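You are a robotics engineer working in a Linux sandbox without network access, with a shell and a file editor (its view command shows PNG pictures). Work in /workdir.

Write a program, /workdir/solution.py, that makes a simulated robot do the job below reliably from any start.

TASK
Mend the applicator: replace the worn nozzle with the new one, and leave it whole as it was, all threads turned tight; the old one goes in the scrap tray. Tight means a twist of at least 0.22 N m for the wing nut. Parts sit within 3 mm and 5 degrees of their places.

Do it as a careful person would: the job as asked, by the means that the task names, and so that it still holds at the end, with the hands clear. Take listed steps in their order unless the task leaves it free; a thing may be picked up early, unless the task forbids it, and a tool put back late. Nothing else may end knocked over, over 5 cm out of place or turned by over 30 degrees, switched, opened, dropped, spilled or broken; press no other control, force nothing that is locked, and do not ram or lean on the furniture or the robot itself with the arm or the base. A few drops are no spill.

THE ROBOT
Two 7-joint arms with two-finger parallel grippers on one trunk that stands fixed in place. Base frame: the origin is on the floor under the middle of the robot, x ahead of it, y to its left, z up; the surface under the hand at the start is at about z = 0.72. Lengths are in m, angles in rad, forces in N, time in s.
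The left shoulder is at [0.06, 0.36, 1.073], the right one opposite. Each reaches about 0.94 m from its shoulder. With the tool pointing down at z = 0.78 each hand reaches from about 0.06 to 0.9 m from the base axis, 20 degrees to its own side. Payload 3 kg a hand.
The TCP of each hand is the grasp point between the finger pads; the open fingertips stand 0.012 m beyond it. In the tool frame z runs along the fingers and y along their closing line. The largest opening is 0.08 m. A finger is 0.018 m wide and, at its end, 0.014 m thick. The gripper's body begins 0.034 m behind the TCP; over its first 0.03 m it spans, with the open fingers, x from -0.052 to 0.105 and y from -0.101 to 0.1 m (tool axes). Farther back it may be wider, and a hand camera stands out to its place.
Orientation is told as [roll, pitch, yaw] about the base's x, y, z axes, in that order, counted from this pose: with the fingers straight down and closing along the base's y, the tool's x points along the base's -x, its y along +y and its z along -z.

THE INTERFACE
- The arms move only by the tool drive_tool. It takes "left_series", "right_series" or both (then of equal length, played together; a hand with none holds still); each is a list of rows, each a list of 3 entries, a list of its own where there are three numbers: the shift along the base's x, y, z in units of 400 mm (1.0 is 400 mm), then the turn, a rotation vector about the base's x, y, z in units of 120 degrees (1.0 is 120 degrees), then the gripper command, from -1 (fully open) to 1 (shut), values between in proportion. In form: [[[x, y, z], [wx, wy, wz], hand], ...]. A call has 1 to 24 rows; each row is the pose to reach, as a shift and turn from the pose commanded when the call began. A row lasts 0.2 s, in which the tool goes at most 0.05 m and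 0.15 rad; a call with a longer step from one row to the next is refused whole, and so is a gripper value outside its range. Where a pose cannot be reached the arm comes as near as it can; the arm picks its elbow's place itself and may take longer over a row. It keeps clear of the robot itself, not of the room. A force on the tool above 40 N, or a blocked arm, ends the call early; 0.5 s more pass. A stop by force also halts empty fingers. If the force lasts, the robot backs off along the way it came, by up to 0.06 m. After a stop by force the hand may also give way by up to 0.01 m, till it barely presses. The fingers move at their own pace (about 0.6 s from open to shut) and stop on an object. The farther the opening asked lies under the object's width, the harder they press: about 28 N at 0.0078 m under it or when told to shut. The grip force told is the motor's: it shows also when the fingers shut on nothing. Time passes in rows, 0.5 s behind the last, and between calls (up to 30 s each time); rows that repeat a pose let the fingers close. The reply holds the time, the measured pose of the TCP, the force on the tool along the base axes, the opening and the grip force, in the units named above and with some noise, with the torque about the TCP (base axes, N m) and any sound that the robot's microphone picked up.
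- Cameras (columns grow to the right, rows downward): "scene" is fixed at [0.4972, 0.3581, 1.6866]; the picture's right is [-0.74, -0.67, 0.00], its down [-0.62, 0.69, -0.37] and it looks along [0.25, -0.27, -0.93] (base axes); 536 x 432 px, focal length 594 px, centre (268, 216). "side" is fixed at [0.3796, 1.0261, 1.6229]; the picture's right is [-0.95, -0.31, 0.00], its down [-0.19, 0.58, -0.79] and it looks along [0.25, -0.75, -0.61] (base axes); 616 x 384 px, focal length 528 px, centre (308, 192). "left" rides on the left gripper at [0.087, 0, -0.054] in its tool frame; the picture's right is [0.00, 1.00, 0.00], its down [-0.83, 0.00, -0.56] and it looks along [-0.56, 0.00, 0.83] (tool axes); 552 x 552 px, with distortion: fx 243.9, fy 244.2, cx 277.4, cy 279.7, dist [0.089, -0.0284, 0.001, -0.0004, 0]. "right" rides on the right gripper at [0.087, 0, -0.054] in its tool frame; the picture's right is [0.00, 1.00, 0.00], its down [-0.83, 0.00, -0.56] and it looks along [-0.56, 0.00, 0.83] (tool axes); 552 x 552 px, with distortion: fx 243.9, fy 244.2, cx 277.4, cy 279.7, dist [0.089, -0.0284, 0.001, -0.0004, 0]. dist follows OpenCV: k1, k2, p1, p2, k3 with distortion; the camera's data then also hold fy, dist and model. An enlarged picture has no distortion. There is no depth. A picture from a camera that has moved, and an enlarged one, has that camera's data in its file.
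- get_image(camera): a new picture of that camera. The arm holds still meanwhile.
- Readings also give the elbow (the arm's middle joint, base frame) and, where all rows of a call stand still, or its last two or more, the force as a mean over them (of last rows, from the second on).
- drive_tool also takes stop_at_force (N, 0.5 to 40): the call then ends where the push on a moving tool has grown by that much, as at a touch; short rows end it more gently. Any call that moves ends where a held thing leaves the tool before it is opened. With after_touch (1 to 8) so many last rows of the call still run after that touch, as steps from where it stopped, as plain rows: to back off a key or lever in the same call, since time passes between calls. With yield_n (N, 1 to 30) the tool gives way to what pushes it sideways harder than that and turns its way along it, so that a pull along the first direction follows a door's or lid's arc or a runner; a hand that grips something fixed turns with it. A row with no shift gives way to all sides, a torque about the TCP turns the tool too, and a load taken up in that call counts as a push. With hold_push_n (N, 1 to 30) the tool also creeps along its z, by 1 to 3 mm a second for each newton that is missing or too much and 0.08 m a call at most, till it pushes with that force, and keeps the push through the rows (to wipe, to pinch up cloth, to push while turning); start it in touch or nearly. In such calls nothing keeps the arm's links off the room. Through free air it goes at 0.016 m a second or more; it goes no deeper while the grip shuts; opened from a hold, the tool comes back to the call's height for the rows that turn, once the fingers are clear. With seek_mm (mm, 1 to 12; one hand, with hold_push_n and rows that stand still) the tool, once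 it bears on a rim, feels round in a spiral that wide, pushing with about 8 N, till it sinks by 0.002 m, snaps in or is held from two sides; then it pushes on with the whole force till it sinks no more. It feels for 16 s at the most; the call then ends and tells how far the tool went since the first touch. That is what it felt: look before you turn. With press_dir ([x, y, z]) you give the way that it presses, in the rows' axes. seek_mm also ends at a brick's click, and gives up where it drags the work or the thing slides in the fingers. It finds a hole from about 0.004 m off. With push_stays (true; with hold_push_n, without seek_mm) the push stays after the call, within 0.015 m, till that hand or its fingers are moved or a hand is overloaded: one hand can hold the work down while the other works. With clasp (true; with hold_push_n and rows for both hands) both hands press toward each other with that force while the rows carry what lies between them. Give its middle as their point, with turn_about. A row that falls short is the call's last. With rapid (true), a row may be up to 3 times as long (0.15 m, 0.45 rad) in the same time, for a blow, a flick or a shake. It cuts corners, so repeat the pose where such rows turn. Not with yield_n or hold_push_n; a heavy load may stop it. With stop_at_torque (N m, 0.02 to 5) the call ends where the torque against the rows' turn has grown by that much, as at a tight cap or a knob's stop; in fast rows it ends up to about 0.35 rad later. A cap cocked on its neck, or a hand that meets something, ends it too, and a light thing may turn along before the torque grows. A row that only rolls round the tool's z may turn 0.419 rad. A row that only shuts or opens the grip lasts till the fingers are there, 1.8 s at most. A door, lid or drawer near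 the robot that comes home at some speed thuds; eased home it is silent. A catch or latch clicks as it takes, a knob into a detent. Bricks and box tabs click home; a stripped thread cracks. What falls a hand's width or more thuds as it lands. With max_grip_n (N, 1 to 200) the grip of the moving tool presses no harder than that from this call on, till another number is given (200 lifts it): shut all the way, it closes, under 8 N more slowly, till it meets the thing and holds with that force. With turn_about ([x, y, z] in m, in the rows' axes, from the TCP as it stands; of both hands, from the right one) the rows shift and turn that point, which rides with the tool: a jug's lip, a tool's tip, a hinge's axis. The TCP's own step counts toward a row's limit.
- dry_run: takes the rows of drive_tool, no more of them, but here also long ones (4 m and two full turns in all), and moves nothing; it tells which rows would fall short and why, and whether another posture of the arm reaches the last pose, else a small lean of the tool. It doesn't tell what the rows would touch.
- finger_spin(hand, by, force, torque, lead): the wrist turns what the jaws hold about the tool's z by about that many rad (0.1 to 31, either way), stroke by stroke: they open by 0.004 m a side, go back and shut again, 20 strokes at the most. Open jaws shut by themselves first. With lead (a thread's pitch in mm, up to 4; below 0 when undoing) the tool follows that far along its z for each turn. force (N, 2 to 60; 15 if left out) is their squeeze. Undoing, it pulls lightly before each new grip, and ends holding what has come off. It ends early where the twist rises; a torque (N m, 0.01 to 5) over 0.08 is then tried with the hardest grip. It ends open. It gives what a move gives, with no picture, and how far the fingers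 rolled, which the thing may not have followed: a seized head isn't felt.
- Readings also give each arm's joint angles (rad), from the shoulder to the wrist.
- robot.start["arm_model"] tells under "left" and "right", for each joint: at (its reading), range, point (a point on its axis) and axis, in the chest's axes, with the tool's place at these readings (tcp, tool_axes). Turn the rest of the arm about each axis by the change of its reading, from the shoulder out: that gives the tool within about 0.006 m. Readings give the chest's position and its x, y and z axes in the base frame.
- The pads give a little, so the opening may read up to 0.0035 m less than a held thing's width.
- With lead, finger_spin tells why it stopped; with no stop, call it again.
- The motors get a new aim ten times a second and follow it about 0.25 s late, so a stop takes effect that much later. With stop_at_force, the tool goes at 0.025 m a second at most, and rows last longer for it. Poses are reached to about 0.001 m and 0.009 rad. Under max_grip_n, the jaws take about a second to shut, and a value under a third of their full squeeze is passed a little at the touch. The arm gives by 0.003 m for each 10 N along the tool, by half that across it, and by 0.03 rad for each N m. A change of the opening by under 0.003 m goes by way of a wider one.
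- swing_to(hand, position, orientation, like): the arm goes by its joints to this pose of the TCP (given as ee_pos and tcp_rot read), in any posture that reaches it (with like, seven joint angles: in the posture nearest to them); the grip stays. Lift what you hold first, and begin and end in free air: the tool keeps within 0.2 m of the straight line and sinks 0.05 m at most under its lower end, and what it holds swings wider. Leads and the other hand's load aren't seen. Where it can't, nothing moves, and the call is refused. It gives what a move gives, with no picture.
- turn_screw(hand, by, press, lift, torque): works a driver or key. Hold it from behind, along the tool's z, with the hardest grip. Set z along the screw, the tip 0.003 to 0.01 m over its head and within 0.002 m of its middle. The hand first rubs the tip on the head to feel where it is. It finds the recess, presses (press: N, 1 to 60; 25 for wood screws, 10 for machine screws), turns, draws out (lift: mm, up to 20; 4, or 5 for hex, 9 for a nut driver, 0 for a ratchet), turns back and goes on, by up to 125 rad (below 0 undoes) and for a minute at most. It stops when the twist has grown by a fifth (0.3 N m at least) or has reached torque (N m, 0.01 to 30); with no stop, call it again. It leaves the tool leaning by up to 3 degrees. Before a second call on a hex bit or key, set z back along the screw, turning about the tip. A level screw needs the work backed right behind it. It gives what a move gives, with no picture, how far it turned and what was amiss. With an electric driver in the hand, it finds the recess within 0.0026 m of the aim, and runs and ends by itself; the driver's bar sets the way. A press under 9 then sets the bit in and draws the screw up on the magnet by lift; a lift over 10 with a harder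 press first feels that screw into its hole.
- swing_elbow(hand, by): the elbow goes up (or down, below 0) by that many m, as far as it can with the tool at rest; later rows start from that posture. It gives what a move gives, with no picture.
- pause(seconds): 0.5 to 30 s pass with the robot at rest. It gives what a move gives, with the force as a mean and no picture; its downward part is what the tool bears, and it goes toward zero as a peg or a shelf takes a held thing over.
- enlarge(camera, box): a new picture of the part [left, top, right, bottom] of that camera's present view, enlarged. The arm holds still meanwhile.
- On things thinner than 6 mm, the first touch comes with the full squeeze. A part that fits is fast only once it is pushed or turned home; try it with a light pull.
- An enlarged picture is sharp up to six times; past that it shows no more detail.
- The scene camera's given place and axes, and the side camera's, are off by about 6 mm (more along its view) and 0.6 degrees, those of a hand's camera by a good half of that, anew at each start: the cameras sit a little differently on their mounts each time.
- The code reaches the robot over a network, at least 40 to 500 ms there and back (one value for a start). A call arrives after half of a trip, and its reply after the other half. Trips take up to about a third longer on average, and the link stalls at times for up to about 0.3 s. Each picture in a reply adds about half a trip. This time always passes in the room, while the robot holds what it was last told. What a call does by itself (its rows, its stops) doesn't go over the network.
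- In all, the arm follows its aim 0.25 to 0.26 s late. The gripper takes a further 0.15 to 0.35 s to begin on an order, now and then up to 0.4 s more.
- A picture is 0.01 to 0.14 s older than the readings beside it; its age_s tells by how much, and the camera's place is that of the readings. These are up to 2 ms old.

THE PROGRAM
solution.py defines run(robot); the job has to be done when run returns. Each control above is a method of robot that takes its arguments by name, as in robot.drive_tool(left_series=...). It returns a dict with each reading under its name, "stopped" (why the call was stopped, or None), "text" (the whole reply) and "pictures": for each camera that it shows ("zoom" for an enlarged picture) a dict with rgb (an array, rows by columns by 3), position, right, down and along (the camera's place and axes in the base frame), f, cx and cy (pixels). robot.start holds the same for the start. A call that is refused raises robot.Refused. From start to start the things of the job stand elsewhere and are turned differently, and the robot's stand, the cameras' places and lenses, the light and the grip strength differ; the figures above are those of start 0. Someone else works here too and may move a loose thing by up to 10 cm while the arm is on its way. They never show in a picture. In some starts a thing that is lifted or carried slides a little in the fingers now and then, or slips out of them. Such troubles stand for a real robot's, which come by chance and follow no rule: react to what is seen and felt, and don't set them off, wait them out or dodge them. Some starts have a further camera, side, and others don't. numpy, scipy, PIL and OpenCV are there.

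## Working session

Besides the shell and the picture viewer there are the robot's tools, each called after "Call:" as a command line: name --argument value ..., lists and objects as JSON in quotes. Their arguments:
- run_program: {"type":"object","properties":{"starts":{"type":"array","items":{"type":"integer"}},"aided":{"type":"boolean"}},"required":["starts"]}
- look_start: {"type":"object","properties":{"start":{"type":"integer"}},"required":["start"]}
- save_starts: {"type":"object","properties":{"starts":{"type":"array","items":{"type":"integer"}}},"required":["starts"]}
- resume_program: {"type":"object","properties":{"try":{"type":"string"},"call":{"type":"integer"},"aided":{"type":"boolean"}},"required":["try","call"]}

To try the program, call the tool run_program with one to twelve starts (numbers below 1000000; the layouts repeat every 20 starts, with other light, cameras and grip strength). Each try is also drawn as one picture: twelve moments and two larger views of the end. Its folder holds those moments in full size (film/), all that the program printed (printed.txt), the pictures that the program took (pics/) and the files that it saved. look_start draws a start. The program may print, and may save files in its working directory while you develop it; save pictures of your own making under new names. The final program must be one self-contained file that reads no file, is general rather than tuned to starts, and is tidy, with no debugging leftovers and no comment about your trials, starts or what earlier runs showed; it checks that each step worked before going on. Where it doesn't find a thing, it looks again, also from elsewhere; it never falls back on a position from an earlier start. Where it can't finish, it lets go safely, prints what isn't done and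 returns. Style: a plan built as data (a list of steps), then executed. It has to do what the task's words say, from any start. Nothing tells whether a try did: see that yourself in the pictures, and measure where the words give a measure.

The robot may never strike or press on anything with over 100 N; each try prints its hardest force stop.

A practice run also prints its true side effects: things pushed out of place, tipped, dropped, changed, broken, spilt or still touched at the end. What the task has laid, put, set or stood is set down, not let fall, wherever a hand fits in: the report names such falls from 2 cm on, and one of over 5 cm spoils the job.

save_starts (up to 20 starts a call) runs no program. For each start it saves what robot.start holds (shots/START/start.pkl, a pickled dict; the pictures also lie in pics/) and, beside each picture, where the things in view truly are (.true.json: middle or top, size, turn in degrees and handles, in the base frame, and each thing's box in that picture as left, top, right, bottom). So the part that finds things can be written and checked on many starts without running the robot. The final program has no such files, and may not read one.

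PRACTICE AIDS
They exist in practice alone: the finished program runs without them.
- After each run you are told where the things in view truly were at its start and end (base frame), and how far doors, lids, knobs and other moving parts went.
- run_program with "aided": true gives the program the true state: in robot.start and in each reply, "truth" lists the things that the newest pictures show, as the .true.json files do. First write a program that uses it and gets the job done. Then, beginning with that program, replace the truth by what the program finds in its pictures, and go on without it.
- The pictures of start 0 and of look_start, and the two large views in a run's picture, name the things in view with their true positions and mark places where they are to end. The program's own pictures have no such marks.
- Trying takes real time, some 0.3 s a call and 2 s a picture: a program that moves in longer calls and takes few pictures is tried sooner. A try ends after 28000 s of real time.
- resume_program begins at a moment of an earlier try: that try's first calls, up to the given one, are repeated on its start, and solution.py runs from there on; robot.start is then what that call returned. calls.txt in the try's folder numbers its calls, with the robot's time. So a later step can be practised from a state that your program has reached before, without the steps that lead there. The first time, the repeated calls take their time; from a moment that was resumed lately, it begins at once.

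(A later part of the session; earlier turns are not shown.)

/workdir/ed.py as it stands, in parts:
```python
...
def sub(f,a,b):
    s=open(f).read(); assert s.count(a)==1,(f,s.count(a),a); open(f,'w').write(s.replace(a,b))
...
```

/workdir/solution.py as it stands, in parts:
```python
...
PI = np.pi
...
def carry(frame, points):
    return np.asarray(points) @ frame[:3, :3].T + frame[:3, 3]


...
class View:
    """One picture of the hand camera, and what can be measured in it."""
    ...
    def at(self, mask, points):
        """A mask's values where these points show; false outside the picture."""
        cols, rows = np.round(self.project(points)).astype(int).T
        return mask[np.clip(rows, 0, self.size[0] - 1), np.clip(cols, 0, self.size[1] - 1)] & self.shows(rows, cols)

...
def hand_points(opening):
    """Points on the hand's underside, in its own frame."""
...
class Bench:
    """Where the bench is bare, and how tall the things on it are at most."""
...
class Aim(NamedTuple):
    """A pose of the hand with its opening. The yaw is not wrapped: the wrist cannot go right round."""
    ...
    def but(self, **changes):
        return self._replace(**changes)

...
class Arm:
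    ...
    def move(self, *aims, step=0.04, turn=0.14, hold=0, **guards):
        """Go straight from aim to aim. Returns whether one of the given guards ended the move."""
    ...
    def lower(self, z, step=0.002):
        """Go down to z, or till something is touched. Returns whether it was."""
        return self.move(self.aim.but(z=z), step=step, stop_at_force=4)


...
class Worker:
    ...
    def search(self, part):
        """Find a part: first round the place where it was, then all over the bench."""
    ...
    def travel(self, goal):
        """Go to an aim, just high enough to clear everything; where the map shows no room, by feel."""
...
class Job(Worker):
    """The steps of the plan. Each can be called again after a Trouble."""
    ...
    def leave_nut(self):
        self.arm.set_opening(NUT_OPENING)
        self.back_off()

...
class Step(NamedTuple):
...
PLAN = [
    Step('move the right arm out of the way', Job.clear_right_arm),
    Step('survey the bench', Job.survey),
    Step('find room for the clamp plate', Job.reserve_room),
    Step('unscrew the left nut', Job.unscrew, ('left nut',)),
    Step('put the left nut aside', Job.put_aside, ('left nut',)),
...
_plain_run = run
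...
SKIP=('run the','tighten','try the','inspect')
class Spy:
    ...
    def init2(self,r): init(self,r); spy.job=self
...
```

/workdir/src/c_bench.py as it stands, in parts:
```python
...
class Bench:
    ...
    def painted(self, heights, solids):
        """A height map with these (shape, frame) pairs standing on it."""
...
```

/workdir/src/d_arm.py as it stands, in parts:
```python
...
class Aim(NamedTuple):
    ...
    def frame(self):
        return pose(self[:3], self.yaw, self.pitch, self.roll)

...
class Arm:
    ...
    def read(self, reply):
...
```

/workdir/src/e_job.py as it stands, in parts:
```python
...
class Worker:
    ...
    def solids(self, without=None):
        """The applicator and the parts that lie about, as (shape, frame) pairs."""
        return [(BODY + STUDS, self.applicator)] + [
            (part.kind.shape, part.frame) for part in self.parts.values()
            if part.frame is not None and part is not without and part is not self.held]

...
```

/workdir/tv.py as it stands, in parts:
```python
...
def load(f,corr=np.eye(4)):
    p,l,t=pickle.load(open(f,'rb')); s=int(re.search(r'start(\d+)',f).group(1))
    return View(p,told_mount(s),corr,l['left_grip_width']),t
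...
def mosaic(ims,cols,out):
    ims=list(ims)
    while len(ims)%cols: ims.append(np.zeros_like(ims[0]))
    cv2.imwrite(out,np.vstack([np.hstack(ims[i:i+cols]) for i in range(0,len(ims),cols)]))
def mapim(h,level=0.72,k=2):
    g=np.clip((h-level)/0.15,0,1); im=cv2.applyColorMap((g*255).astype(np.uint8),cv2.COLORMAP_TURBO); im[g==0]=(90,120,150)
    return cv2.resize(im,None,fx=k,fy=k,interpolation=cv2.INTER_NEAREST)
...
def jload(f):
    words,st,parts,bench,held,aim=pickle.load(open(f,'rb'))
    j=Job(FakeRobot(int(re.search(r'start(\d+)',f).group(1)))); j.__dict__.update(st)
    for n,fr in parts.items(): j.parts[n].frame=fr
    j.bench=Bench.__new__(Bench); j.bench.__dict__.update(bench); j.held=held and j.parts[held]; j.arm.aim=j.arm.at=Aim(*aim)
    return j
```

```bash
cd /workdir && cat src/f_steps.py src/z_dev.py build.sh tv.py ed.py lg.sh brief.sh
```

```text
# ---------------------------------------------------------------- the job

STUD_SIDE = {'left nut': -1, 'right nut': 1}
NUT_OPENING = 0.034
TIGHT = 0.22            # N m, as the task asks
TIGHTEN_TO = 0.65


class Job(Worker):
    """The steps of the plan. Each can be called again after a Trouble."""

    def __init__(self, robot):
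        super().__init__(robot)
        self.parts = {name: Part(name, kind) for name, kind in [
            ('clamp plate', CLAMP_PLATE), ('worn nozzle', WORN_NOZZLE), ('new nozzle', NEW_NOZZLE),
            ('left nut', WING_NUT), ('right nut', WING_NUT), ('scrap tray', SCRAP_TRAY)]}
        self.seats = {}                             # where the applicator's parts belong
        self.undone = dict.fromkeys(STUD_SIDE, 0.0)  # radians by which each nut stands above its seat
        self.thread = {}                            # radians from each nut's seat to its thread's end
        self.on_stud = set(STUD_SIDE)

    # Getting ready.

    def clear_right_arm(self):
        arm = Arm(self.robot, 'right')
        arm.move(Aim(*(arm.shoulder + (0.29, -0.14, -0.02))))

    def picture_from(self, *aims):
        self.arm.move(*aims, hold=2)
        return self.look()

    def find_plate(self):
        """Pictures from high above the bench, and the clamp plate's pose in them."""
        views = []
        for x in (0.58, 0.68, 0.48):
            views += [self.picture_from(Aim(x, y, BENCH_ABOUT + 0.29)) for y in (0.32, 0.12, -0.08)]
            nothing = [np.zeros(view.size, bool) for view in views]
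            plate, score = locate(CLAMP_PLATE, views, nothing, [BENCH_ABOUT + PLATE_SEAT])
            if score > 0.42:
                return views, pose(plate[:3, 3], wrap(heading(plate) + PI / 2, PI) - PI / 2)
        raise Trouble('the applicator is nowhere to be seen')

    def survey(self):
        """Calibrate the camera on the applicator, feel its height, find the parts and map the bench."""
        views, plate = self.find_plate()
        x, y, z = plate[:3, 3]
        high, near = Aim(x, y, z + 0.20), Aim(x, y, z + 0.095)
        views += [self.picture_from(high.but(x=x - 0.04, y=y - 0.2, yaw=-PI / 2)),
                  self.picture_from(high.but(y=y + 0.05, yaw=-PI / 2))]
        close = [self.picture_from(near.but(yaw=yaw)) for yaw in (-PI / 2, -0.5, 0.5, 1.4)]
        x, y = calibrate(views + close, plate)[0][:2, 3]
        tip = z + NOZZLE_SEAT + 0.061 + 0.012
        self.arm.move(Aim(x, y, tip + 0.025, 1.4), Aim(x, y, tip + 0.025, 1.4, opening=0.0))
        if not self.arm.lower(tip - 0.03):
            raise Trouble('the hand did not feel the nozzle where it was seen')
        plate[2, 3] += self.arm.at.z - tip
        self.arm.move(near.but(yaw=1.4, opening=0.0))
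        views += close + [self.picture_from(high.but(yaw=1.4)),
                          self.picture_from(high.but(x=x - 0.04, y=y - 0.2, yaw=1.2))]
        for _ in range(2):
            self.applicator, self.correction = calibrate(views, plate)
            plate = self.applicator
            for view in views:
                view.correct(self.correction)
        self.note_seats()
        self.parts['clamp plate'].frame = plate
        self.parts['worn nozzle'].frame = self.seats['nozzle']
        for name in STUD_SIDE:
            self.parts[name].frame = self.seats[name]
            self.see_wings(self.parts[name], close)
        if not self.confirm(self.parts['clamp plate'], close):
            raise Trouble('what was taken for the applicator does not look like it')
        for name in ('new nozzle', 'scrap tray'):
            self.spot(self.parts[name], views)
        self.bench = Bench(views, plate[2, 3] - PLATE_SEAT, self.solids())
        for name in ('new nozzle', 'scrap tray'):
            if self.parts[name].frame is None:
                self.search(self.parts[name])
                self.bench = Bench(views, self.bench.level, self.solids())

    def note_seats(self):
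        self.seats = {'clamp plate': self.applicator, 'nozzle': shifted(self.applicator, UP * NOZZLE_SEAT)}
        for name, side in STUD_SIDE.items():
            self.seats[name] = self.applicator @ pose((side * STUD_SPAN, 0, NUT_SEAT))

    def see_wings(self, nut, views):
        """Find which way the wings of a nut on its stud point."""
        nothing = [np.zeros(view.size, bool) for view in views]
        frames = [pose(nut.frame[:3, 3], yaw) for yaw in np.arange(0, PI, PI / 24)]
        nut.frame = max(frames, key=lambda frame: agreement(WING_NUT, frame, views, nothing))

    # The nuts.

    def stroke_ends(self, nut):
        """The hand's yaws between which it turns a nut."""
        high = self.arm.bearing(nut.frame[:3, 3]) + 1.7
        return high - PI, high

    def nut_aim(self, nut, yaw):
        x, y, z = self.seats[nut.name][:3, 3]
        return Aim(x, y, z + self.undone[nut.name] * THREAD_LEAD + WING_NUT.grip_height, yaw, opening=NUT_OPENING)

    def grip_nut(self, nut, yaw):
        """Take the fingers over the wings to this yaw, and shut them on the hub."""
        arm, goal = self.arm, self.nut_aim(nut, yaw)
        above = goal.raised(0.026)
        if np.linalg.norm(np.subtract(arm.aim[:3], goal[:3])) < 0.008:
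            arm.move(arm.aim.but(opening=NUT_OPENING), above.but(yaw=arm.aim.yaw), above, goal.raised(0.012), goal,
                     goal.but(opening=0.0), turn=0.4)
        else:
            self.travel(above)
            self.see_wings(nut, [self.look()])
            goal = goal.but(yaw=yaw + wrap(heading(nut.frame) - yaw, PI))
            arm.move(goal.raised(0.026))
            self.descend(goal)
            arm.set_opening(0.0)
        if abs(arm.at.opening - WING_NUT.width) > 0.004:
            raise Trouble(f'the fingers did not close on the hub of the {nut.name}')

    def turn_nut(self, nut, yaw, **how):
        """Turn the gripped nut until the hand has this yaw, following the thread."""
        arm, start = self.arm, self.arm.aim
        stopped = arm.move(start.but(yaw=yaw).raised((yaw - start.yaw) * THREAD_LEAD), **how)
        self.undone[nut.name] += arm.aim.yaw - start.yaw
        nut.frame = pose(self.seats[nut.name][:3, 3] + UP * self.undone[nut.name] * THREAD_LEAD, arm.aim.yaw)
        return stopped

    def feel_stud(self, name):
        """Correct a stud's place by the side force on the hand that grips its nut."""
        self.seats[name][:2, 3] += np.clip(0.4 * (self.arm.GIVE * self.arm.force)[:2], -0.0004, 0.0004)

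    def thread_holds(self):
        """Pull lightly on the gripped nut."""
        before = self.arm.at.z
        self.arm.move(self.arm.aim.raised(0.0035), hold=2)
        return self.arm.at.z - before < 0.0014

    def unscrew(self, name):
        nut = self.parts[name]
        low, high = self.stroke_ends(nut)
        while name in self.on_stud:
            if self.undone[name] > 24 * PI:
                raise Trouble(f'the {name} does not come off')
            self.grip_nut(nut, low - 0.4 + (heading(nut.frame) - low + 0.4) % PI)
            self.turn_nut(nut, high, turn=0.4)
            self.feel_stud(name)
            if self.thread_holds():
                continue
            caught = self.arm.move(self.arm.aim.raised(0.014), step=0.003, stop_at_force=7)
            if caught and self.arm.force[2] < -2:
                self.arm.move(self.nut_aim(nut, high).but(opening=0.0))
                continue
            self.on_stud.remove(name)
            self.thread[name] = self.undone[name]
            self.held, self.grip = nut, pose(UP * WING_NUT.grip_height)
            self.check_hold()

    def put_on_stud(self, name):
        """Stand a nut on its stud and turn it until a pull shows that the thread has caught."""
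        nut = self.parts[name]
        low, high = self.stroke_ends(self.parts[name])
        if name not in self.on_stud:
            start = self.seats[name][:3, 3] + UP * self.thread[name] * THREAD_LEAD
            places = [(pose(start, high + spin), 0.0) for spin in WING_NUT.spins]
            self.take(nut, places)
            seat = min(places, key=lambda place: abs(self.aim_to_put(place[0]).yaw - high))[0]
            self.push_home(seat, self.applicator[2, 3] + STUD_TOP - start[2], 0.0035)
            self.on_stud.add(name)
        for _ in range(3):
            self.undone[name] = self.thread[name]
            for _ in range(2):
                self.grip_nut(nut, high + 0.4 - (high + 0.4 - heading(nut.frame)) % PI)
                self.arm.move(self.arm.aim.raised(-0.001))
                self.turn_nut(nut, low, turn=0.3)
            self.arm.move(self.arm.aim.raised(0.001))
            if self.thread_holds():
                return
            self.arm.lower(self.arm.aim.z - 0.006)
        raise Trouble(f'the thread of the {name} does not catch')

    def leave_nut(self):
        self.arm.set_opening(NUT_OPENING)
        self.back_off()

    def run_down(self, name):
        """Turn a nut nearly down to where it sat, so that the plate stays level."""
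        nut = self.parts[name]
        low, high = self.stroke_ends(nut)
        while self.undone[name] > PI + 0.3:
            self.grip_nut(nut, high + 0.4 - (high + 0.4 - heading(nut.frame)) % PI)
            if self.turn_nut(nut, max(low, self.arm.aim.yaw - self.undone[name] + PI), turn=0.4, stop_at_torque=0.3):
                break
        self.leave_nut()

    def tighten(self, name):
        """Turn a nut till it resists, then in small steps till it bears a steady twist well above tight."""
        arm, nut = self.arm, self.parts[name]
        low, high = self.stroke_ends(nut)
        while self.undone[name] > -6 * PI:
            self.grip_nut(nut, high + 0.8 - (high + 0.8 - heading(nut.frame)) % PI)
            resists = self.turn_nut(nut, low, turn=0.07, stop_at_torque=0.4)
            while resists and arm.aim.yaw > low - 0.5:
                self.turn_nut(nut, arm.aim.yaw - 0.07, hold=3)
                if arm.twist > TIGHTEN_TO:
                    print(f'the {name} is tight: it bore {arm.twist:.2f} N m ({TIGHT} asked)')
                    arm.move(arm.aim.but(yaw=arm.aim.yaw + 0.12))
                    self.leave_nut()
                    return
        raise Trouble(f'the {name} does not get tight')

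    # The other parts.

    def reserve_room(self):
        """Keep the best bare spot for the plate, with room for the fingers beside it."""
        plate = self.parts['clamp plate']
        place = self.best_place(plate, pose(UP * CLAMP_PLATE.grip_height), self.free_places(plate))
        self.reserved = [(PLATE + [box((-0.01, 0.01), (-0.05, 0.05), (0, 0.012))], place)]

    def put_aside(self, name):
        part = self.parts[name]
        self.take(part, self.free_places(part))
        self.set_down(self.choose_place(self.free_places(part)))

    def tray_places(self):
        """Poses for a nozzle in the tray, from its middle toward the arm."""
        at = self.parts['scrap tray'].frame[:3, 3] + UP * TRAY_FLOOR
        bearing = self.arm.bearing(at)
        return [(pose(at - off * np.array([np.cos(bearing), np.sin(bearing), 0]), spin), 12 * off)
                for off in (0.0, 0.012, 0.024) for spin in WORN_NOZZLE.spins]

    def scrap_worn_nozzle(self):
        worn, tray = self.parts['worn nozzle'], self.parts['scrap tray']
        self.take(worn, self.tray_places(), unseen=apart(worn.frame, self.applicator) < 0.01)
        for _ in range(3):
            planned = tray.frame
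            self.travel(self.aim_to_put(self.choose_place(self.tray_places())).raised(0.045))
            if not self.confirm(tray, [self.look()]):
                self.search(tray)
            elif apart(planned, tray.frame) < 0.01:
                break
        else:
            raise Trouble('the scrap tray does not stay where it was seen')
        self.set_down(self.choose_place(self.tray_places()))
        if not self.in_tray(worn):
            raise Trouble('the worn nozzle is not in the tray')

    def in_tray(self, part):
        x, y, _ = carry(inv(self.parts['scrap tray'].frame) @ part.frame, part.kind.middle)
        return max(abs(x), abs(y)) < 0.052

    def fit_part(self, name, seat, spins, entry):
        """Fetch a part, push it home and see that it sits there."""
        part, seat = self.parts[name], self.seats[seat]
        places = [(seat @ pose(yaw=spin), 0.0) for spin in spins]
        self.take(part, places)
        self.push_home(self.choose_place(places), entry, 0.004)
        part.frame = pose(seat[:3, 3], heading(part.frame))
        self.back_off()
        if not self.confirm(part, [self.look()]) or apart(part.frame, seat) > 0.003:
            raise Trouble(f'the {name} does not sit in its place')

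    def fit_new_nozzle(self):
        self.fit_part('new nozzle', 'nozzle', NEW_NOZZLE.spins, BODY_TOP - NOZZLE_SEAT)

    def fit_plate(self):
        self.fit_part('clamp plate', 'clamp plate', CLAMP_PLATE.spins, NOZZLE_SEAT + 0.061)

    def inspect(self):
        """Measure from three sides how the parts sit, and look into the tray."""
        x, y, z = self.applicator[:3, 3]
        views = []
        for yaw in (1.2, 0.0, -1.4):
            self.travel(Aim(x, y, z + 0.10, yaw))
            views.append(self.look())
        for name, seat in [('clamp plate', 'clamp plate'), ('new nozzle', 'nozzle')] + [(n, n) for n in STUD_SIDE]:
            part = self.parts[name]
            if part.kind is WING_NUT:
                self.see_wings(part, views)
            seen = self.confirm(part, views, FREE if part.kind is CLAMP_PLATE else SHIFTS)
            off = np.linalg.norm(part.frame[:3, 3] - self.seats[seat][:3, 3])
            if not seen or off > 0.003 or lean(part.frame) > np.radians(5):
                raise Trouble(f'the {name} is not seen in its place')
            print(f'the {name} sits {off * 1000:.1f} mm from its place and leans {np.degrees(lean(part.frame)):.1f} deg')

    # Coming away.

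    def recover(self):
        """After a Trouble: get the hand into free air, with whatever it still holds."""
        arm = self.arm
        if self.held and arm.at.opening < 0.5 * self.held.kind.width:
            self.held = None
        if not self.held:
            arm.set_opening(float(np.clip(arm.at.opening + 0.017, NUT_OPENING, 0.08)))
        arm.move(arm.aim.raised(0.04), step=0.005, stop_at_force=15)

    def let_go(self):
        """Put down whatever is held."""
        if self.held:
            try:
                self.set_down(self.choose_place(self.free_places(self.held)))
            except Trouble:
                if self.held:
                    self.arm.lower(self.bench.level, step=0.004)
                    self.release()

    def withdraw(self):
        x, y, z = self.arm.shoulder + (0.45, -0.05, -0.05)
        self.arm.move(self.arm.aim.but(z=max(self.arm.aim.z, z - 0.05)), Aim(x, y, z))


class Step(NamedTuple):
    words: str
    action: callable
    args: tuple = ()


PLAN = [
    Step('move the right arm out of the way', Job.clear_right_arm),
    Step('survey the bench', Job.survey),
    Step('find room for the clamp plate', Job.reserve_room),
    Step('unscrew the left nut', Job.unscrew, ('left nut',)),
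    Step('put the left nut aside', Job.put_aside, ('left nut',)),
    Step('unscrew the right nut', Job.unscrew, ('right nut',)),
    Step('put the right nut aside', Job.put_aside, ('right nut',)),
    Step('put the clamp plate aside', Job.put_aside, ('clamp plate',)),
    Step('put the worn nozzle in the scrap tray', Job.scrap_worn_nozzle),
    Step('fit the new nozzle', Job.fit_new_nozzle),
    Step('fit the clamp plate', Job.fit_plate),
    Step('start the left nut on its stud', Job.put_on_stud, ('left nut',)),
    Step('run the left nut down', Job.run_down, ('left nut',)),
    Step('start the right nut on its stud', Job.put_on_stud, ('right nut',)),
    Step('run the right nut down', Job.run_down, ('right nut',)),
    Step('tighten the right nut', Job.tighten, ('right nut',)),
    Step('tighten the left nut', Job.tighten, ('left nut',)),
    Step('try the right nut again', Job.tighten, ('right nut',)),
    Step('inspect the work', Job.inspect),
]
ATTEMPTS = 4


def carry_out(job, step):
    """Whether the step could be done within a few attempts."""
    for attempt in range(ATTEMPTS):
        try:
            if attempt:
                job.recover()
            step.action(job, *step.args)
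            return True
        except Trouble as trouble:
            print(f'{step.words}: {trouble}')
    return False


def run(robot):
    job = Job(robot)
    left = list(PLAN)
    while left and carry_out(job, left[0]):
        print(f'done: {left.pop(0).words}')
    if left:
        carry_out(job, Step('let go', Job.recover))
        carry_out(job, Step('put down what is held', Job.let_go))
        print('NOT DONE: ' + '; '.join(step.words for step in left))
    carry_out(job, Step('withdraw the hand', Job.withdraw))


# ======== development logging ========
import pickle as _pk, time as _time
_plain_run = run
NAMES={'left nut':'wing nut','right nut':'wing nut'}
SKIP=('run the','tighten','try the','inspect')
class Spy:
    def __init__(s, r):
        s.r=r; s.start=r.start; s.Refused=r.Refused; s.n=0; s.truth=r.start.get('truth'); s.t=0; s.log=open('log.txt','w'); s.np=0; s.last={}
    def say(s,*a): print(f'[{s.n} {s.t:.0f}s]',*a,file=s.log,flush=True)
    def get_image(s,**k):
        s.n+=1; r=s.r.get_image(**k); s.truth=r.get('truth',s.truth); s.np+=1
        p=dict(r['pictures'][k['camera']]); 
        cv2.imwrite(f'v{s.n:03d}.jpg',p['rgb'][:,:,::-1],[1,93]); del p['rgb']
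        j=s.job
        _pk.dump(dict(pic=p,truth=s.truth,mount=j.mount,corr=j.correction,opening=j.arm.at.opening,app=j.applicator,parts={n:q.frame for n,q in j.parts.items()},held=j.held and j.held.name,grip=j.grip),open(f'v{s.n:03d}.pkl','wb'))
        s.say('picture'); return r
    def drive_tool(s,**k):
        s.n+=1; r=s.r.drive_tool(**k); s.truth=r.get('truth',s.truth); s.t=r['time_s']
        s.watch()
        extra=[x[:150] for x in r['text'].split('\n') if not x.startswith(('left','right','chest','time_s','stops so'))]
        s.say('  drive',len(k.get('left_series',[])),{a:b for a,b in k.items() if 'series' not in a} or '',r['left_ee_pos'],r['left_tcp_rot'],'F',r['left_wrist_force'],'T',r['left_wrist_torque'][2],'w',r['left_grip_width'],extra or '')
        return r
    def watch(s):
        j=s.job; held=j.held and NAMES.get(j.held.name,j.held.name)
        for t in s.truth or []:
            n=t['name']; c=np.array(t.get('centre',t.get('top')))
            if n=='wing nut': continue
            if n in s.last and n!=held and np.linalg.norm(c-s.last[n])>0.004: s.say('MOVED',n,s.last[n],'->',c,t.get('yaw'),t.get('tilt'))
            s.last[n]=c
    def err(s,part):
        if part is None or part.frame is None: return ''
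        c=carry(part.frame,part.kind.middle); out=f'{part.name} at {np.round(c,4)} yaw {np.degrees(heading(part.frame)):.1f} lean {np.degrees(lean(part.frame)):.1f}'
        T=[t for t in s.truth or [] if t['name']==NAMES.get(part.name,part.name)]
        if T:
            t=min(T,key=lambda t:np.linalg.norm(t['centre']-c))
            out+=f" | err {np.round((c-t['centre'])*1000,1)} true yaw {t['yaw']} tilt {t['tilt']}"
        return out
def _wrap(cls,name,spy):
    f=getattr(cls,name)
    def g(self,*a,**k):
        part=next((x for x in a if isinstance(x,Part)),None) or self.held
        try: r=f(self,*a,**k)
        except Trouble as t: spy.say(name,'TROUBLE',t); raise
        spy.say(name,r if isinstance(r,(bool,np.bool_)) else '',spy.err(part),f'agree {spy.ag:.2f}' if name in('confirm',) else f'score {spy.sc:.2f}' if name=='spot' else '', 'inhand '+str(np.round(inv(self.grip)[:3,3]*1000,1)) if name in('check_grip','take') and self.held else '', np.round(self.seats[part.name][:2,3],4) if name=='turn_nut' else '')
        return r
    setattr(cls,name,g)
def run(robot):
    global agreement, locate
    spy=Spy(robot); spy.ag=spy.sc=0
    for n in ('confirm','spot','take','check_grip','release','see_wings','turn_nut','check_hold'): _wrap(Job,n,spy)
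    ag=agreement; lo=locate
    def agreement(*a): spy.ag=ag(*a); return spy.ag
    def locate(*a):
        r=lo(*a); spy.sc=r[1]; return r
    init=Job.__init__
    def init2(self,r): init(self,r); spy.job=self
    Job.__init__=init2
    global carry_out
    co=carry_out
    def carry_out(job,step):
        spy.say('=====',step.words); r=co(job,step)
        st={k:v for k,v in job.__dict__.items() if k in('correction','applicator','seats','undone','thread','on_stud','mount','grip','bumps','reserved')}
        _pk.dump((step.words,st,{n:p.frame for n,p in job.parts.items()},job.bench and job.bench.__dict__,job.held and job.held.name,tuple(job.arm.aim)),open(f'state{spy.n:03d}.pkl','wb'))
        return r
    import builtins
    globals()['print']=lambda *a,**k: None if str(a[0]).startswith('done:') else builtins.print(*a,**k)
    if SKIP: PLAN[:]=[s for s in PLAN if not s.words.startswith(SKIP)]
    _plain_run(spy)
#!/bin/bash
cd /workdir
if [ "$1" = dev ]; then cat src/[a-z]_*.py > solution.py; else cat src/[a-y]_*.py > solution.py; fi
python -c "import ast;ast.parse(open('solution.py').read())" && wc -l solution.py
import pickle,glob,sys,time,re
exec(''.join(open(f).read() for f in sorted(glob.glob('src/[a-y]_*.py'))))
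def told_mount(s):
    d=pickle.load(open(f'shots/{s}/start.pkl','rb')); r=d['left_tcp_rot']
    return inv(pose(d['left_ee_pos'],r[2],r[1],r[0]))@camera_frame(d['pictures']['left'])
def load(f,corr=np.eye(4)):
    p,l,t=pickle.load(open(f,'rb')); s=int(re.search(r'start(\d+)',f).group(1))
    return View(p,told_mount(s),corr,l['left_grip_width']),t
def overlay(v,cols=('blue','orange','red','black','grey')):
    im=np.clip(v.sharp,0,255)*0.55
    C={'blue':(0,120,255),'orange':(255,255,0),'red':(255,0,255),'black':(0,255,0),'grey':(0,255,255)}
    for c in cols: m=v.mask(c); im[m]=im[m]*0.6+0.6*np.array(C[c])
    im[v.blind]=im[v.blind]*1.2+[40,0,0]
    return np.clip(im,0,255).astype(np.uint8)[:,:,::-1]
def mosaic(ims,cols,out):
    ims=list(ims)
    while len(ims)%cols: ims.append(np.zeros_like(ims[0]))
    cv2.imwrite(out,np.vstack([np.hstack(ims[i:i+cols]) for i in range(0,len(ims),cols)]))
def mapim(h,level=0.72,k=2):
    g=np.clip((h-level)/0.15,0,1); im=cv2.applyColorMap((g*255).astype(np.uint8),cv2.COLORMAP_TURBO); im[g==0]=(90,120,150)
    return cv2.resize(im,None,fx=k,fy=k,interpolation=cv2.INTER_NEAREST)
def vload(f):
    d=pickle.load(open(f+'.pkl','rb')); p=dict(d['pic']); p['rgb']=cv2.imread(f+'.jpg')[:,:,::-1].copy()
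    return View(p,d['mount'],d['corr'],d['opening']),d
def outline(v,im,shape,frame,col):
    cv2.drawContours(im,borders(v.draw(shape,frame)),-1,col,1); return im
def crop(im,box_,k=3):
    l,t,r,b=box_; return cv2.resize(np.ascontiguousarray(im[t:b,l:r]),None,fx=k,fy=k,interpolation=cv2.INTER_NEAREST)
class FakeRobot:
    Refused=Exception
    def __init__(s,start): s.start=pickle.load(open(f'shots/{start%20}/start.pkl','rb'))
def jload(f):
    words,st,parts,bench,held,aim=pickle.load(open(f,'rb'))
    j=Job(FakeRobot(int(re.search(r'start(\d+)',f).group(1)))); j.__dict__.update(st)
    for n,fr in parts.items(): j.parts[n].frame=fr
    j.bench=Bench.__new__(Bench); j.bench.__dict__.update(bench); j.held=held and j.parts[held]; j.arm.aim=j.arm.at=Aim(*aim)
    return j
A,B,C,D,E_,F,Z=['src/'+x for x in ('a_head.py','b_vision.py','c_bench.py','d_arm.py','e_job.py','f_steps.py','z_dev.py')]
def sub(f,a,b):
    s=open(f).read(); assert s.count(a)==1,(f,s.count(a),a); open(f,'w').write(s.replace(a,b))
def span(f,a,z,b):
    s=open(f).read(); assert s.count(a)==1,(f,s.count(a),a); i=s.index(a); j=s.index(z,i+len(a)); open(f,'w').write(s[:i]+b+s[j:])
#!/bin/bash
# lg.sh run pattern-start nlines
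cut -c1-${W:-175} runs/$1/log.txt | grep -v "check_hold\|picture$" | awk -v p="$2" 'f||$0~p{f=1;print}' | head -${3:-40}
#!/bin/bash
# brief.sh run : troubles, moves, slides, seeks
for r in "$@"; do echo "## $r $(tail -1 runs/$r/log.txt | cut -c1-14)"; grep "TROUBLE\|MOVED\|passed its limit\|seek_mm\|False.*agree\|spot\|left the\|thud\|crack\|sound\|heard" runs/$r/log.txt | cut -c1-${W:-210}
grep "check_hold\|check_grip" runs/$r/log.txt | python3 -c "
import sys,re
for l in sys.stdin:
    m=re.search(r'lean ([\d.]+) \| err \[([^]]*)\] true yaw \S+ tilt (\d+)',l)
    if m and (max(abs(float(x)) for x in m.group(2).split())>2.5 or abs(float(m.group(1))-int(m.group(3)))>3): print('SLID?',l[:170].rstrip())
"; done
```

```bash
cd /workdir && ls runs | tail -30 && ls runs/015_start1 | head -30 && ls runs/015_start1/film && W=220 ./lg.sh 015_start1 "worn nozzle in the scrap" 60
```

```text
002_start0
003_start0
004_start0
005_start0
006_start0
007_start0
008_start1
008_start10
008_start13
008_start15
008_start16
008_start8
009_start0
010_start0
011_start0
012_start0
012_start13
013_start0
013_start13
014_start13
014_start8
015_start1
015_start10
015_start11
015_start15
015_start16
015_start8
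calls.txt
film
film.png
log.txt
pics
printed.txt
solution.py
state001.pkl
state026.pkl
state071.pkl
state078.pkl
state122.pkl
state129.pkl
state143.pkl
state167.pkl
state169.pkl
state170.pkl
v003.jpg
v003.pkl
v005.jpg
v005.pkl
v007.jpg
v007.pkl
v009.jpg
v009.pkl
v011.jpg
v011.pkl
v013.jpg
v013.pkl
v015.jpg
00_0s.png
01_17s.png
02_41s.png
03_75s.png
04_101s.png
05_127s.png
06_162s.png
07_195s.png
08_234s.png
09_281s.png
10_350s.png
11_397s.png
[143 338s] ===== put the worn nozzle in the scrap tray
[144 342s]   drive 12  [0.7327, 0.2498, 0.8645] [-0.003, 0.0, -0.789] F [0.7, 0.4, -0.3] T -0.04 w 0.0494 
[145 343s]   drive 1  [0.7341, 0.2484, 0.8639] [-0.003, 0.0, -0.789] F [0.7, -0.2, -0.7] T -0.01 w 0.0494 
[146 346s]   drive 12 {'stop_at_force': 5} [0.7349, 0.2483, 0.8063] [-0.002, 0.0, -0.791] F [0.3, -0.5, -0.4] T 0.02 w 0.0494 
[147 348s]   drive 1  [0.735, 0.2486, 0.8062] [-0.003, 0.0, -0.789] F [0.2, -0.1, 0.3] T 0.02 w 0.0314 
[148 350s]   drive 7 {'stop_at_force': 12} [0.7355, 0.2481, 0.8361] [-0.003, 0.0, -0.791] F [0.0, -0.1, -0.9] T 0.03 w 0.0314 
[148 350s] take  worn nozzle at [0.7355 0.2481 0.8337] yaw -90.3 lean 0.2 | err [ 0.5 -0.9 -0.3] true yaw -90.0 tilt 0  inhand [ -0.   -0.  -32.9] 
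[149 353s]   drive 12  [0.7214, -0.0166, 0.8054] [0.003, 0.009, -1.046] F [-0.4, 0.0, -0.7] T 0.0 w 0.0 ['stopped in row 12 (left hand): the held thing left the tool; the commanded pose is now the measured one']
[150 354s]   drive 1  [0.7215, -0.0166, 0.8065] [0.003, 0.007, -1.046] F [-0.2, 0.0, -0.3] T -0.02 w 0.0339 
[151 357s]   drive 9 {'stop_at_force': 15} [0.7213, -0.016, 0.8454] [0.003, 0.007, -1.046] F [-0.7, 0.0, 0.8] T -0.01 w 0.0339 
[152 362s]   drive 19  [0.7354, 0.2468, 0.8918] [0.0, 0.002, 0.78] F [1.7, -0.5, 0.6] T 0.01 w 0.0495 
[153 363s]   drive 1  [0.7353, 0.2478, 0.8918] [0.0, 0.0, 0.78] F [-0.2, 0.1, 0.4] T -0.02 w 0.0495 
[154 366s]   drive 11 {'stop_at_force': 5} [0.7362, 0.2477, 0.8373] [0.0, 0.0, 0.78] F [-0.3, -0.1, -0.6] T -0.02 w 0.0495 
[155 367s]   drive 1  [0.7361, 0.2477, 0.8368] [0.0, 0.0, 0.78] F [0.0, 0.3, 0.4] T -0.02 w 0.0 
[155 367s] take TROUBLE the fingers did not close on the worn nozzle as they should
[156 368s]   drive 1  [0.7361, 0.2478, 0.8368] [0.0, 0.0, 0.78] F [0.1, 0.7, -0.2] T 0.02 w 0.0341 
[157 371s]   drive 9 {'stop_at_force': 15} [0.736, 0.2487, 0.8783] [0.0, 0.0, 0.78] F [-0.2, -0.2, -0.2] T 0.02 w 0.0341 
[158 373s]   drive 4  [0.7352, 0.2487, 0.8938] [0.0, 0.002, 0.78] F [-0.3, -0.2, 0.5] T 0.01 w 0.0501 
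[159 374s]   drive 1  [0.7353, 0.2487, 0.8938] [0.0, 0.0, 0.78] F [-0.2, 0.0, 0.7] T 0.06 w 0.0501 
[160 377s]   drive 12 {'stop_at_force': 5} [0.736, 0.2485, 0.8364] [0.0, 0.0, 0.78] F [-0.4, 0.3, 0.1] T -0.01 w 0.0501 
[161 378s]   drive 1  [0.7361, 0.2485, 0.8364] [0.0, 0.0, 0.78] F [0.2, 0.4, -0.6] T 0.0 w 0.0001 
[161 378s] take TROUBLE the fingers did not close on the worn nozzle as they should
[162 380s]   drive 1  [0.7361, 0.2485, 0.8364] [0.0, 0.0, 0.78] F [0.0, -0.9, 0.2] T 0.0 w 0.0339 
[163 382s]   drive 9 {'stop_at_force': 15} [0.7361, 0.2476, 0.8779] [0.0, 0.0, 0.78] F [-0.3, -0.3, 1.0] T 0.02 w 0.0339 
[164 384s]   drive 4  [0.7354, 0.2479, 0.8924] [0.005, 0.007, 0.78] F [-0.5, -1.1, 0.1] T 0.0 w 0.0499 
[165 385s]   drive 1  [0.7355, 0.2479, 0.8924] [0.005, 0.007, 0.78] F [0.0, 0.0, -0.4] T 0.0 w 0.0499 
[166 388s]   drive 12 {'stop_at_force': 5} [0.7357, 0.2484, 0.8354] [-0.007, 0.007, 0.78] F [0.1, 0.3, 0.6] T -0.04 w 0.0499 
[167 390s]   drive 1  [0.7357, 0.2484, 0.8356] [-0.007, 0.007, 0.78] F [0.4, 0.8, 0.7] T 0.02 w 0.0 
[167 390s] take TROUBLE the fingers did not close on the worn nozzle as they should
[167 390s] ===== let go
[168 391s]   drive 1  [0.7357, 0.2484, 0.8356] [-0.007, 0.007, 0.78] F [0.0, 0.2, -0.2] T 0.01 w 0.0339 
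[169 394s]   drive 9 {'stop_at_force': 15} [0.735, 0.2476, 0.8769] [-0.007, 0.007, 0.782] F [0.3, 0.5, 0.1] T 0.0 w 0.0339 
[169 394s] ===== put down what is held
[169 394s] ===== withdraw the hand
[170 397s]   drive 9  [0.511, 0.3078, 1.0263] [0.0, -0.002, 0.002] F [-0.6, -0.5, -0.1] T 0.0 w 0.0798 
```

```bash
cd /workdir && W=220 ./lg.sh 015_start11 "fit the new" 70; cat mos.py
```

```text
[156 375s] ===== fit the new nozzle
[157 380s]   drive 16  [0.7411, 0.0631, 0.8372] [-0.002, 0.065, -1.746] F [0.3, -0.4, 0.4] T -0.01 w 0.0487 
[158 384s]   drive 16  [0.8215, 0.1034, 0.8087] [-0.002, 0.131, 2.801] F [-0.6, -0.1, 0.0] T -0.01 w 0.0492 
[159 384s] confirm True new nozzle at [0.82   0.103  0.7504] yaw -3.4 lean 0.0 | err [-1.  -0.   0.4] true yaw -131.0 tilt 0 agree 0.98  
[160 385s]   drive 1  [0.8207, 0.1033, 0.809] [-0.002, 0.133, 2.801] F [-0.2, -1.1, -0.5] T -0.01 w 0.0492 
[161 389s]   drive 12 {'stop_at_force': 5} [0.8198, 0.1033, 0.7536] [0.0, 0.131, 2.801] F [-0.5, -0.8, -1.3] T 0.0 w 0.0492 
[162 391s]   drive 1  [0.82, 0.1034, 0.754] [-0.002, 0.131, 2.801] F [-0.2, -0.4, -0.3] T -0.02 w 0.0314 
[164 393s]   drive 7 {'stop_at_force': 12} [0.8191, 0.1032, 0.7841] [-0.002, 0.131, 2.801] F [0.4, 0.4, -0.1] T -0.02 w 0.0248 
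[164 393s] take  new nozzle at [0.8199 0.1029 0.7805] yaw -3.4 lean 0.1 | err [-0.1 -0.1 29.5] true yaw -128.0 tilt 0  inhand [  3.6   0.  -33.9] 
[165 397s]   drive 13  [0.7754, 0.1266, 0.8513] [0.004, 0.13, -2.08] F [-0.9, -0.1, -0.5] T -0.04 w 0.0232 
[166 400s]   drive 12  [0.7399, 0.1431, 0.843] [0.016, 0.114, -0.808] F [0.9, -7.6, 27.2] T -0.06 w 0.0242 
[167 402s]   drive 9 {'stop_at_force': 15} [0.736, 0.1487, 0.8634] [0.002, 0.131, -0.801] F [0.3, 0.1, -0.9] T 0.03 w 0.0233 
[167 402s] take  new nozzle at [0.8199 0.1029 0.7805] yaw -3.4 lean 0.1 | err [ 85.9 -49.1 -47.5] true yaw 28.0 tilt 6  inhand [  3.6   0.  -33.9] 
[168 404s]   drive 4  [0.7388, 0.1423, 0.8424] [0.011, 0.115, -0.818] F [-1.5, -6.6, 28.4] T -0.06 w 0.0243 
[169 407s]   drive 9 {'stop_at_force': 15} [0.7351, 0.1481, 0.8638] [0.004, 0.133, -0.81] F [0.0, 0.6, -0.7] T 0.02 w 0.0235 
[169 407s] take  new nozzle at [0.8199 0.1029 0.7805] yaw -3.4 lean 0.1 | err [ 86.9 -49.1 -48.5] true yaw 30.0 tilt 7  inhand [  3.6   0.  -33.9] 
[170 408s]   drive 4  [0.737, 0.1474, 0.8463] [0.002, 0.129, -0.81] F [0.6, -0.4, 4.0] T 0.01 w 0.0235 ['stopped in row 3 (left hand): the force on the tool passed its limit at 40 N (the readings are from after the stop)
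[171 411s]   drive 9 {'stop_at_force': 15} [0.737, 0.1472, 0.8836] [0.0, 0.129, -0.81] F [1.1, -0.7, 0.1] T 0.01 w 0.0232 
[171 411s] take  new nozzle at [0.8199 0.1029 0.7805] yaw -3.4 lean 0.1 | err [ 86.9 -48.1 -68.5] true yaw 32.0 tilt 9  inhand [  3.6   0.  -33.9] 
[172 413s]   drive 5  [0.7423, 0.142, 0.8433] [0.01, 0.111, -0.811] F [5.8, -7.7, 33.6] T 0.03 w 0.0234 
[172 413s] ===== let go
[173 415s]   drive 9 {'stop_at_force': 15} [0.735, 0.1502, 0.8616] [-0.002, 0.133, -0.81] F [0.2, -0.3, -0.6] T -0.01 w 0.0234 
[173 415s] ===== put down what is held
[174 418s]   drive 15  [0.7445, 0.1999, 0.8601] [0.0, 0.133, -0.317] F [-0.2, 1.3, 0.6] T 0.05 w 0.0001 ['stopped in row 8 (left hand): the held thing left the tool; the commanded pose is now the measured one']
[175 419s]   drive 18 {'stop_at_force': 4} [0.7441, 0.1985, 0.8572] [-0.003, 0.133, -0.319] F [0.6, 0.1, 0.9] T 0.0 w 0.0001 ["stopped in row 3 (left hand): the force on the tool changed by as much as was asked; the comm
[176 420s]   drive 1  [0.7441, 0.1985, 0.8572] [-0.003, 0.133, -0.319] F [-0.2, 0.4, 0.7] T -0.03 w 0.017 
[176 420s] release  new nozzle at [0.8199 0.1029 0.7805] yaw -3.4 lean 0.1 | err [ 67.9 -88.1 -33.5] true yaw 60.0 tilt 35   
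[176 420s] ===== withdraw the hand
[177 423s]   drive 10  [0.5112, 0.3102, 1.0224] [0.0, 0.0, -0.007] F [1.0, 0.2, -0.8] T 0.01 w 0.08 
import sys, cv2, numpy as np
out=sys.argv[1]; cols=int(sys.argv[2]); fs=sys.argv[3:]
ims=[cv2.imread(f) for f in fs]
H=max(i.shape[0] for i in ims); W=max(i.shape[1] for i in ims)
t=[]
for f,i in zip(fs,ims):
    c=np.zeros((H,W,3),np.uint8); c[:i.shape[0],:i.shape[1]]=i
    cv2.putText(c,f.split('/')[-1],(4,16),0,0.55,(0,255,255),2); t.append(c)
while len(t)%cols: t.append(np.zeros_like(t[0]))
cv2.imwrite(out,np.vstack([np.hstack(t[i:i+cols]) for i in range(0,len(t),cols)]))
```

View /workdir/start0/pics/000_scene.png

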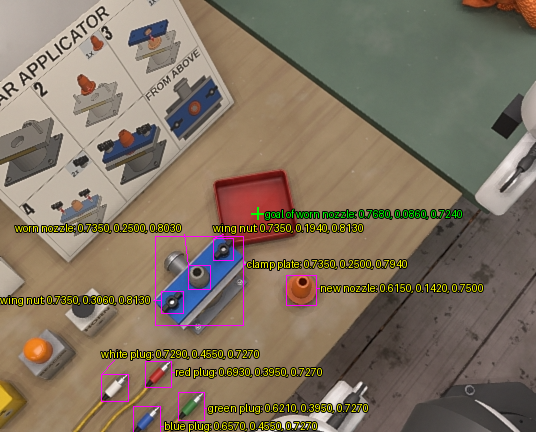

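```bash
cd /workdir && cat runs/015_start1/printed.txt | tail -12; python - <<'E'
exec(open('tv.py').read())
ims=[]
for r in ('015_start1','015_start8','015_start10','015_start11','015_start15','015_start16'):
    f=sorted(glob.glob(f'runs/{r}/state*.pkl'))[1]; j=jload(f)
    im=mapim(j.bench.painted(j.bench.ground,j.solids())); cv2.putText(im,r,(5,20),0,0.6,(255,255,255),2); ims.append(im)
    print(r,f,{n:np.round(p.frame[:2,3],3).tolist() for n,p in j.parts.items() if n in('new nozzle','scrap tray','clamp plate')})
mosaic(ims,3,'m.png')
E
head -20 runs/015_start1/calls.txt; python -c "
import pickle;d=pickle.load(open('/workdir/shots/0/start.pkl','rb'));print(d.keys())"; nproc
```

```text
put the worn nozzle in the scrap tray: a move was stopped (stopped in row 12 (left hand): the held thing left the tool; the commanded pose is now the measured one)
put the worn nozzle in the scrap tray: the fingers did not close on the worn nozzle as they should
put the worn nozzle in the scrap tray: the fingers did not close on the worn nozzle as they should
put the worn nozzle in the scrap tray: the fingers did not close on the worn nozzle as they should
NOT DONE: put the worn nozzle in the scrap tray; fit the new nozzle; fit the clamp plate; start the left nut on its stud; start the right nut on its stud
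015_start1 runs/015_start1/state026.pkl {'clamp plate': [0.735, 0.249], 'new nozzle': [0.671, 0.252], 'scrap tray': [0.719, -0.015]}
015_start8 runs/015_start8/state026.pkl {'clamp plate': [0.736, 0.2], 'new nozzle': [0.818, 0.065], 'scrap tray': [0.791, -0.123]}
015_start10 runs/015_start10/state026.pkl {'clamp plate': [0.735, 0.2], 'new nozzle': [0.77, 0.322], 'scrap tray': [0.753, -0.095]}
015_start11 runs/015_start11/state026.pkl {'clamp plate': [0.735, 0.149], 'new nozzle': [0.821, 0.103], 'scrap tray': [0.662, 0.022]}
015_start15 runs/015_start15/state026.pkl {'clamp plate': [0.735, 0.151], 'new nozzle': [0.667, 0.156], 'scrap tray': [0.676, -0.003]}
015_start16 runs/015_start16/state026.pkl {'clamp plate': [0.735, 0.2], 'new nozzle': [0.792, -0.026], 'scrap tray': [0.64, -0.126]}
1 3.1 s drive_tool
2 5.1 s drive_tool
3 5.3 s get_image
4 7.7 s drive_tool
5 7.9 s get_image
6 10.2 s drive_tool
7 10.3 s get_image
8 14.4 s drive_tool
9 14.6 s get_image
10 17.2 s drive_tool
11 17.3 s get_image
12 19.1 s drive_tool
13 19.3 s get_image
14 22.1 s drive_tool
15 22.3 s get_image
16 25.1 s drive_tool
17 25.3 s get_image
18 27.9 s drive_tool
19 28.1 s get_image
20 31.9 s drive_tool
dict_keys(['stopped', 'text', 'time_s', 'left_ee_pos', 'left_tcp_rot', 'left_wrist_force', 'left_wrist_torque', 'left_grip_width', 'left_grip_force', 'left_joint angles', 'left_elbow', 'right_ee_pos', 'right_tcp_rot', 'right_wrist_force', 'right_wrist_torque', 'right_grip_width', 'right_grip_force', 'right_joint angles', 'right_elbow', 'chest position', 'chest axes', 'pictures', 'arm_model'])
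2
```

View /workdir/m.png

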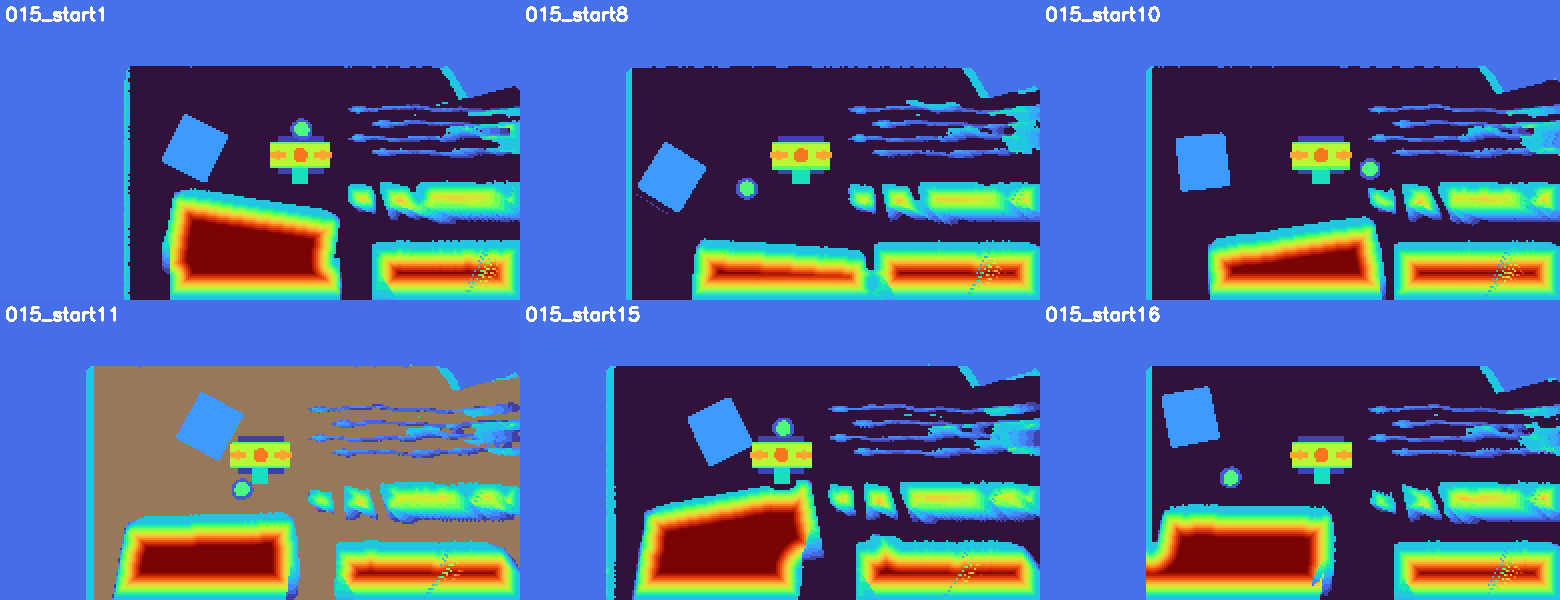

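```bash
cd /workdir && python - <<'E'
from ed import *
sub(Z,"SKIP=('run the','tighten','try the','inspect')","SKIP=()\nRESUME=None\nEXPERIMENT=None")
sub(Z,"""    spy=Spy(robot); spy.ag=spy.sc=0
""","""    spy=Spy(robot); spy.ag=spy.sc=0; globals()['SPY']=spy
    if RESUME:
        import re as _re
        base=_pk.load(open('/workdir/shots/%d/start.pkl'%(int(_re.search(r'start(\\d+)',RESUME).group(1))%20),'rb'))
        spy.start={**base,**robot.start,'pictures':base['pictures']}
        spy.n=int(_re.search(r'state(\\d+)',RESUME).group(1))
""")
sub(Z,"""    def init2(self,r): init(self,r); spy.job=self
""","""    def init2(self,r):
        init(self,r); spy.job=self
        if RESUME:
            words,st,parts,bench,held,aim=_pk.load(open('/workdir/runs/'+RESUME+'.pkl','rb'))
            src=st.pop('src',RESUME.split('/')[0]); spy.src=src
            self.__dict__.update(st)
            for n,fr in parts.items(): self.parts[n].frame=fr
            self.bench=Bench.__new__(Bench); self.bench.__dict__.update(bench); self.held=held and self.parts[held]; self.arm.aim=Aim(*aim)
            self.arm.read(r.start)
            self.first_views=[]
            import glob
            for f in sorted(glob.glob(f'/workdir/runs/{src}/v*.pkl')):
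                d=_pk.load(open(f,'rb'))
                if d['app'] is not None: break
                p=dict(d['pic']); p['rgb']=cv2.imread(f[:-3]+'jpg')[:,:,::-1].copy()
                self.first_views.append(View(p,d['mount'],self.correction,d['opening']))
            ws=[s.words for s in PLAN]
            if EXPERIMENT is None and words in ws: del PLAN[:ws.index(words)+1]
""")
sub(Z,"        _pk.dump((step.words,st,","        if RESUME: st['src']=spy.src\n        _pk.dump((step.words,st,")
sub(Z,"""    if SKIP: PLAN[:]=[s for s in PLAN if not s.words.startswith(SKIP)]
    _plain_run(spy)""","""    if EXPERIMENT:
        job=Job(spy); EXPERIMENT(job); return
    for i,s in enumerate(PLAN):
        if SKIP and s.words.startswith(SKIP): PLAN[i]=Step(s.words,(lambda job,*a: job.leave_nut()) if s.words.startswith('run the') else (lambda job,*a: None))
    _plain_run(spy)""")
open('build.sh','w').write('''#!/bin/bash
cd /workdir
if [ "$1" = dev ]; then cat src/[a-z]_*.py $2 > solution.py; else cat src/[a-y]_*.py > solution.py; fi
python -c "import ast;ast.parse(open('solution.py').read())" && wc -l solution.py
''')
E
mkdir -p exp; cat > exp/touch.py <<'E'
RESUME='015_start8/state026'
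def EXPERIMENT(job):
    arm=job.arm; L=job.bench.level
    job.travel(Aim(0.585,-0.02,L+0.12,PI/2-0.5,opening=0.0))
    for p,r in [(0,0),(-27,0),(-32,0),(-37,0),(-45,0),(-55,0),(48,0),(54,0),(60,0),(66,0),(72,0),(80,0),(0,25),(0,35)]:
        a=Aim(0.585,-0.02,L+0.09,PI/2-0.5,np.radians(p),np.radians(r),0.0)
        if r: a=a.but(yaw=0.0,x=0.62,y=0.0)
        try:
            arm.move(a.but(pitch=arm.aim.pitch,roll=arm.aim.roll),a,hold=1)
            pts=carry(a.frame,hand_points(0.0)); need=a.z-pts[:,2].min()
            arm.move(a.but(z=min(a.z,L+need+0.004)))
            t=arm.lower(L,step=0.003)
            tip=0.012*np.cos(arm.at.pitch)+0.009*abs(np.sin(arm.at.pitch))
            print(p,r,t,'z %.1f model %.1f tip %.1f'%((arm.at.z-L)*1e3,need*1e3,tip*1e3),np.round(np.degrees(arm.at[3:6]),1),arm.force,str(arm.stopped)[:70])
            arm.move(arm.aim.but(z=L+0.09))
        except Trouble as e: print(p,r,e)
E
./build.sh dev exp/touch.py
```

```text
1412 solution.py
```

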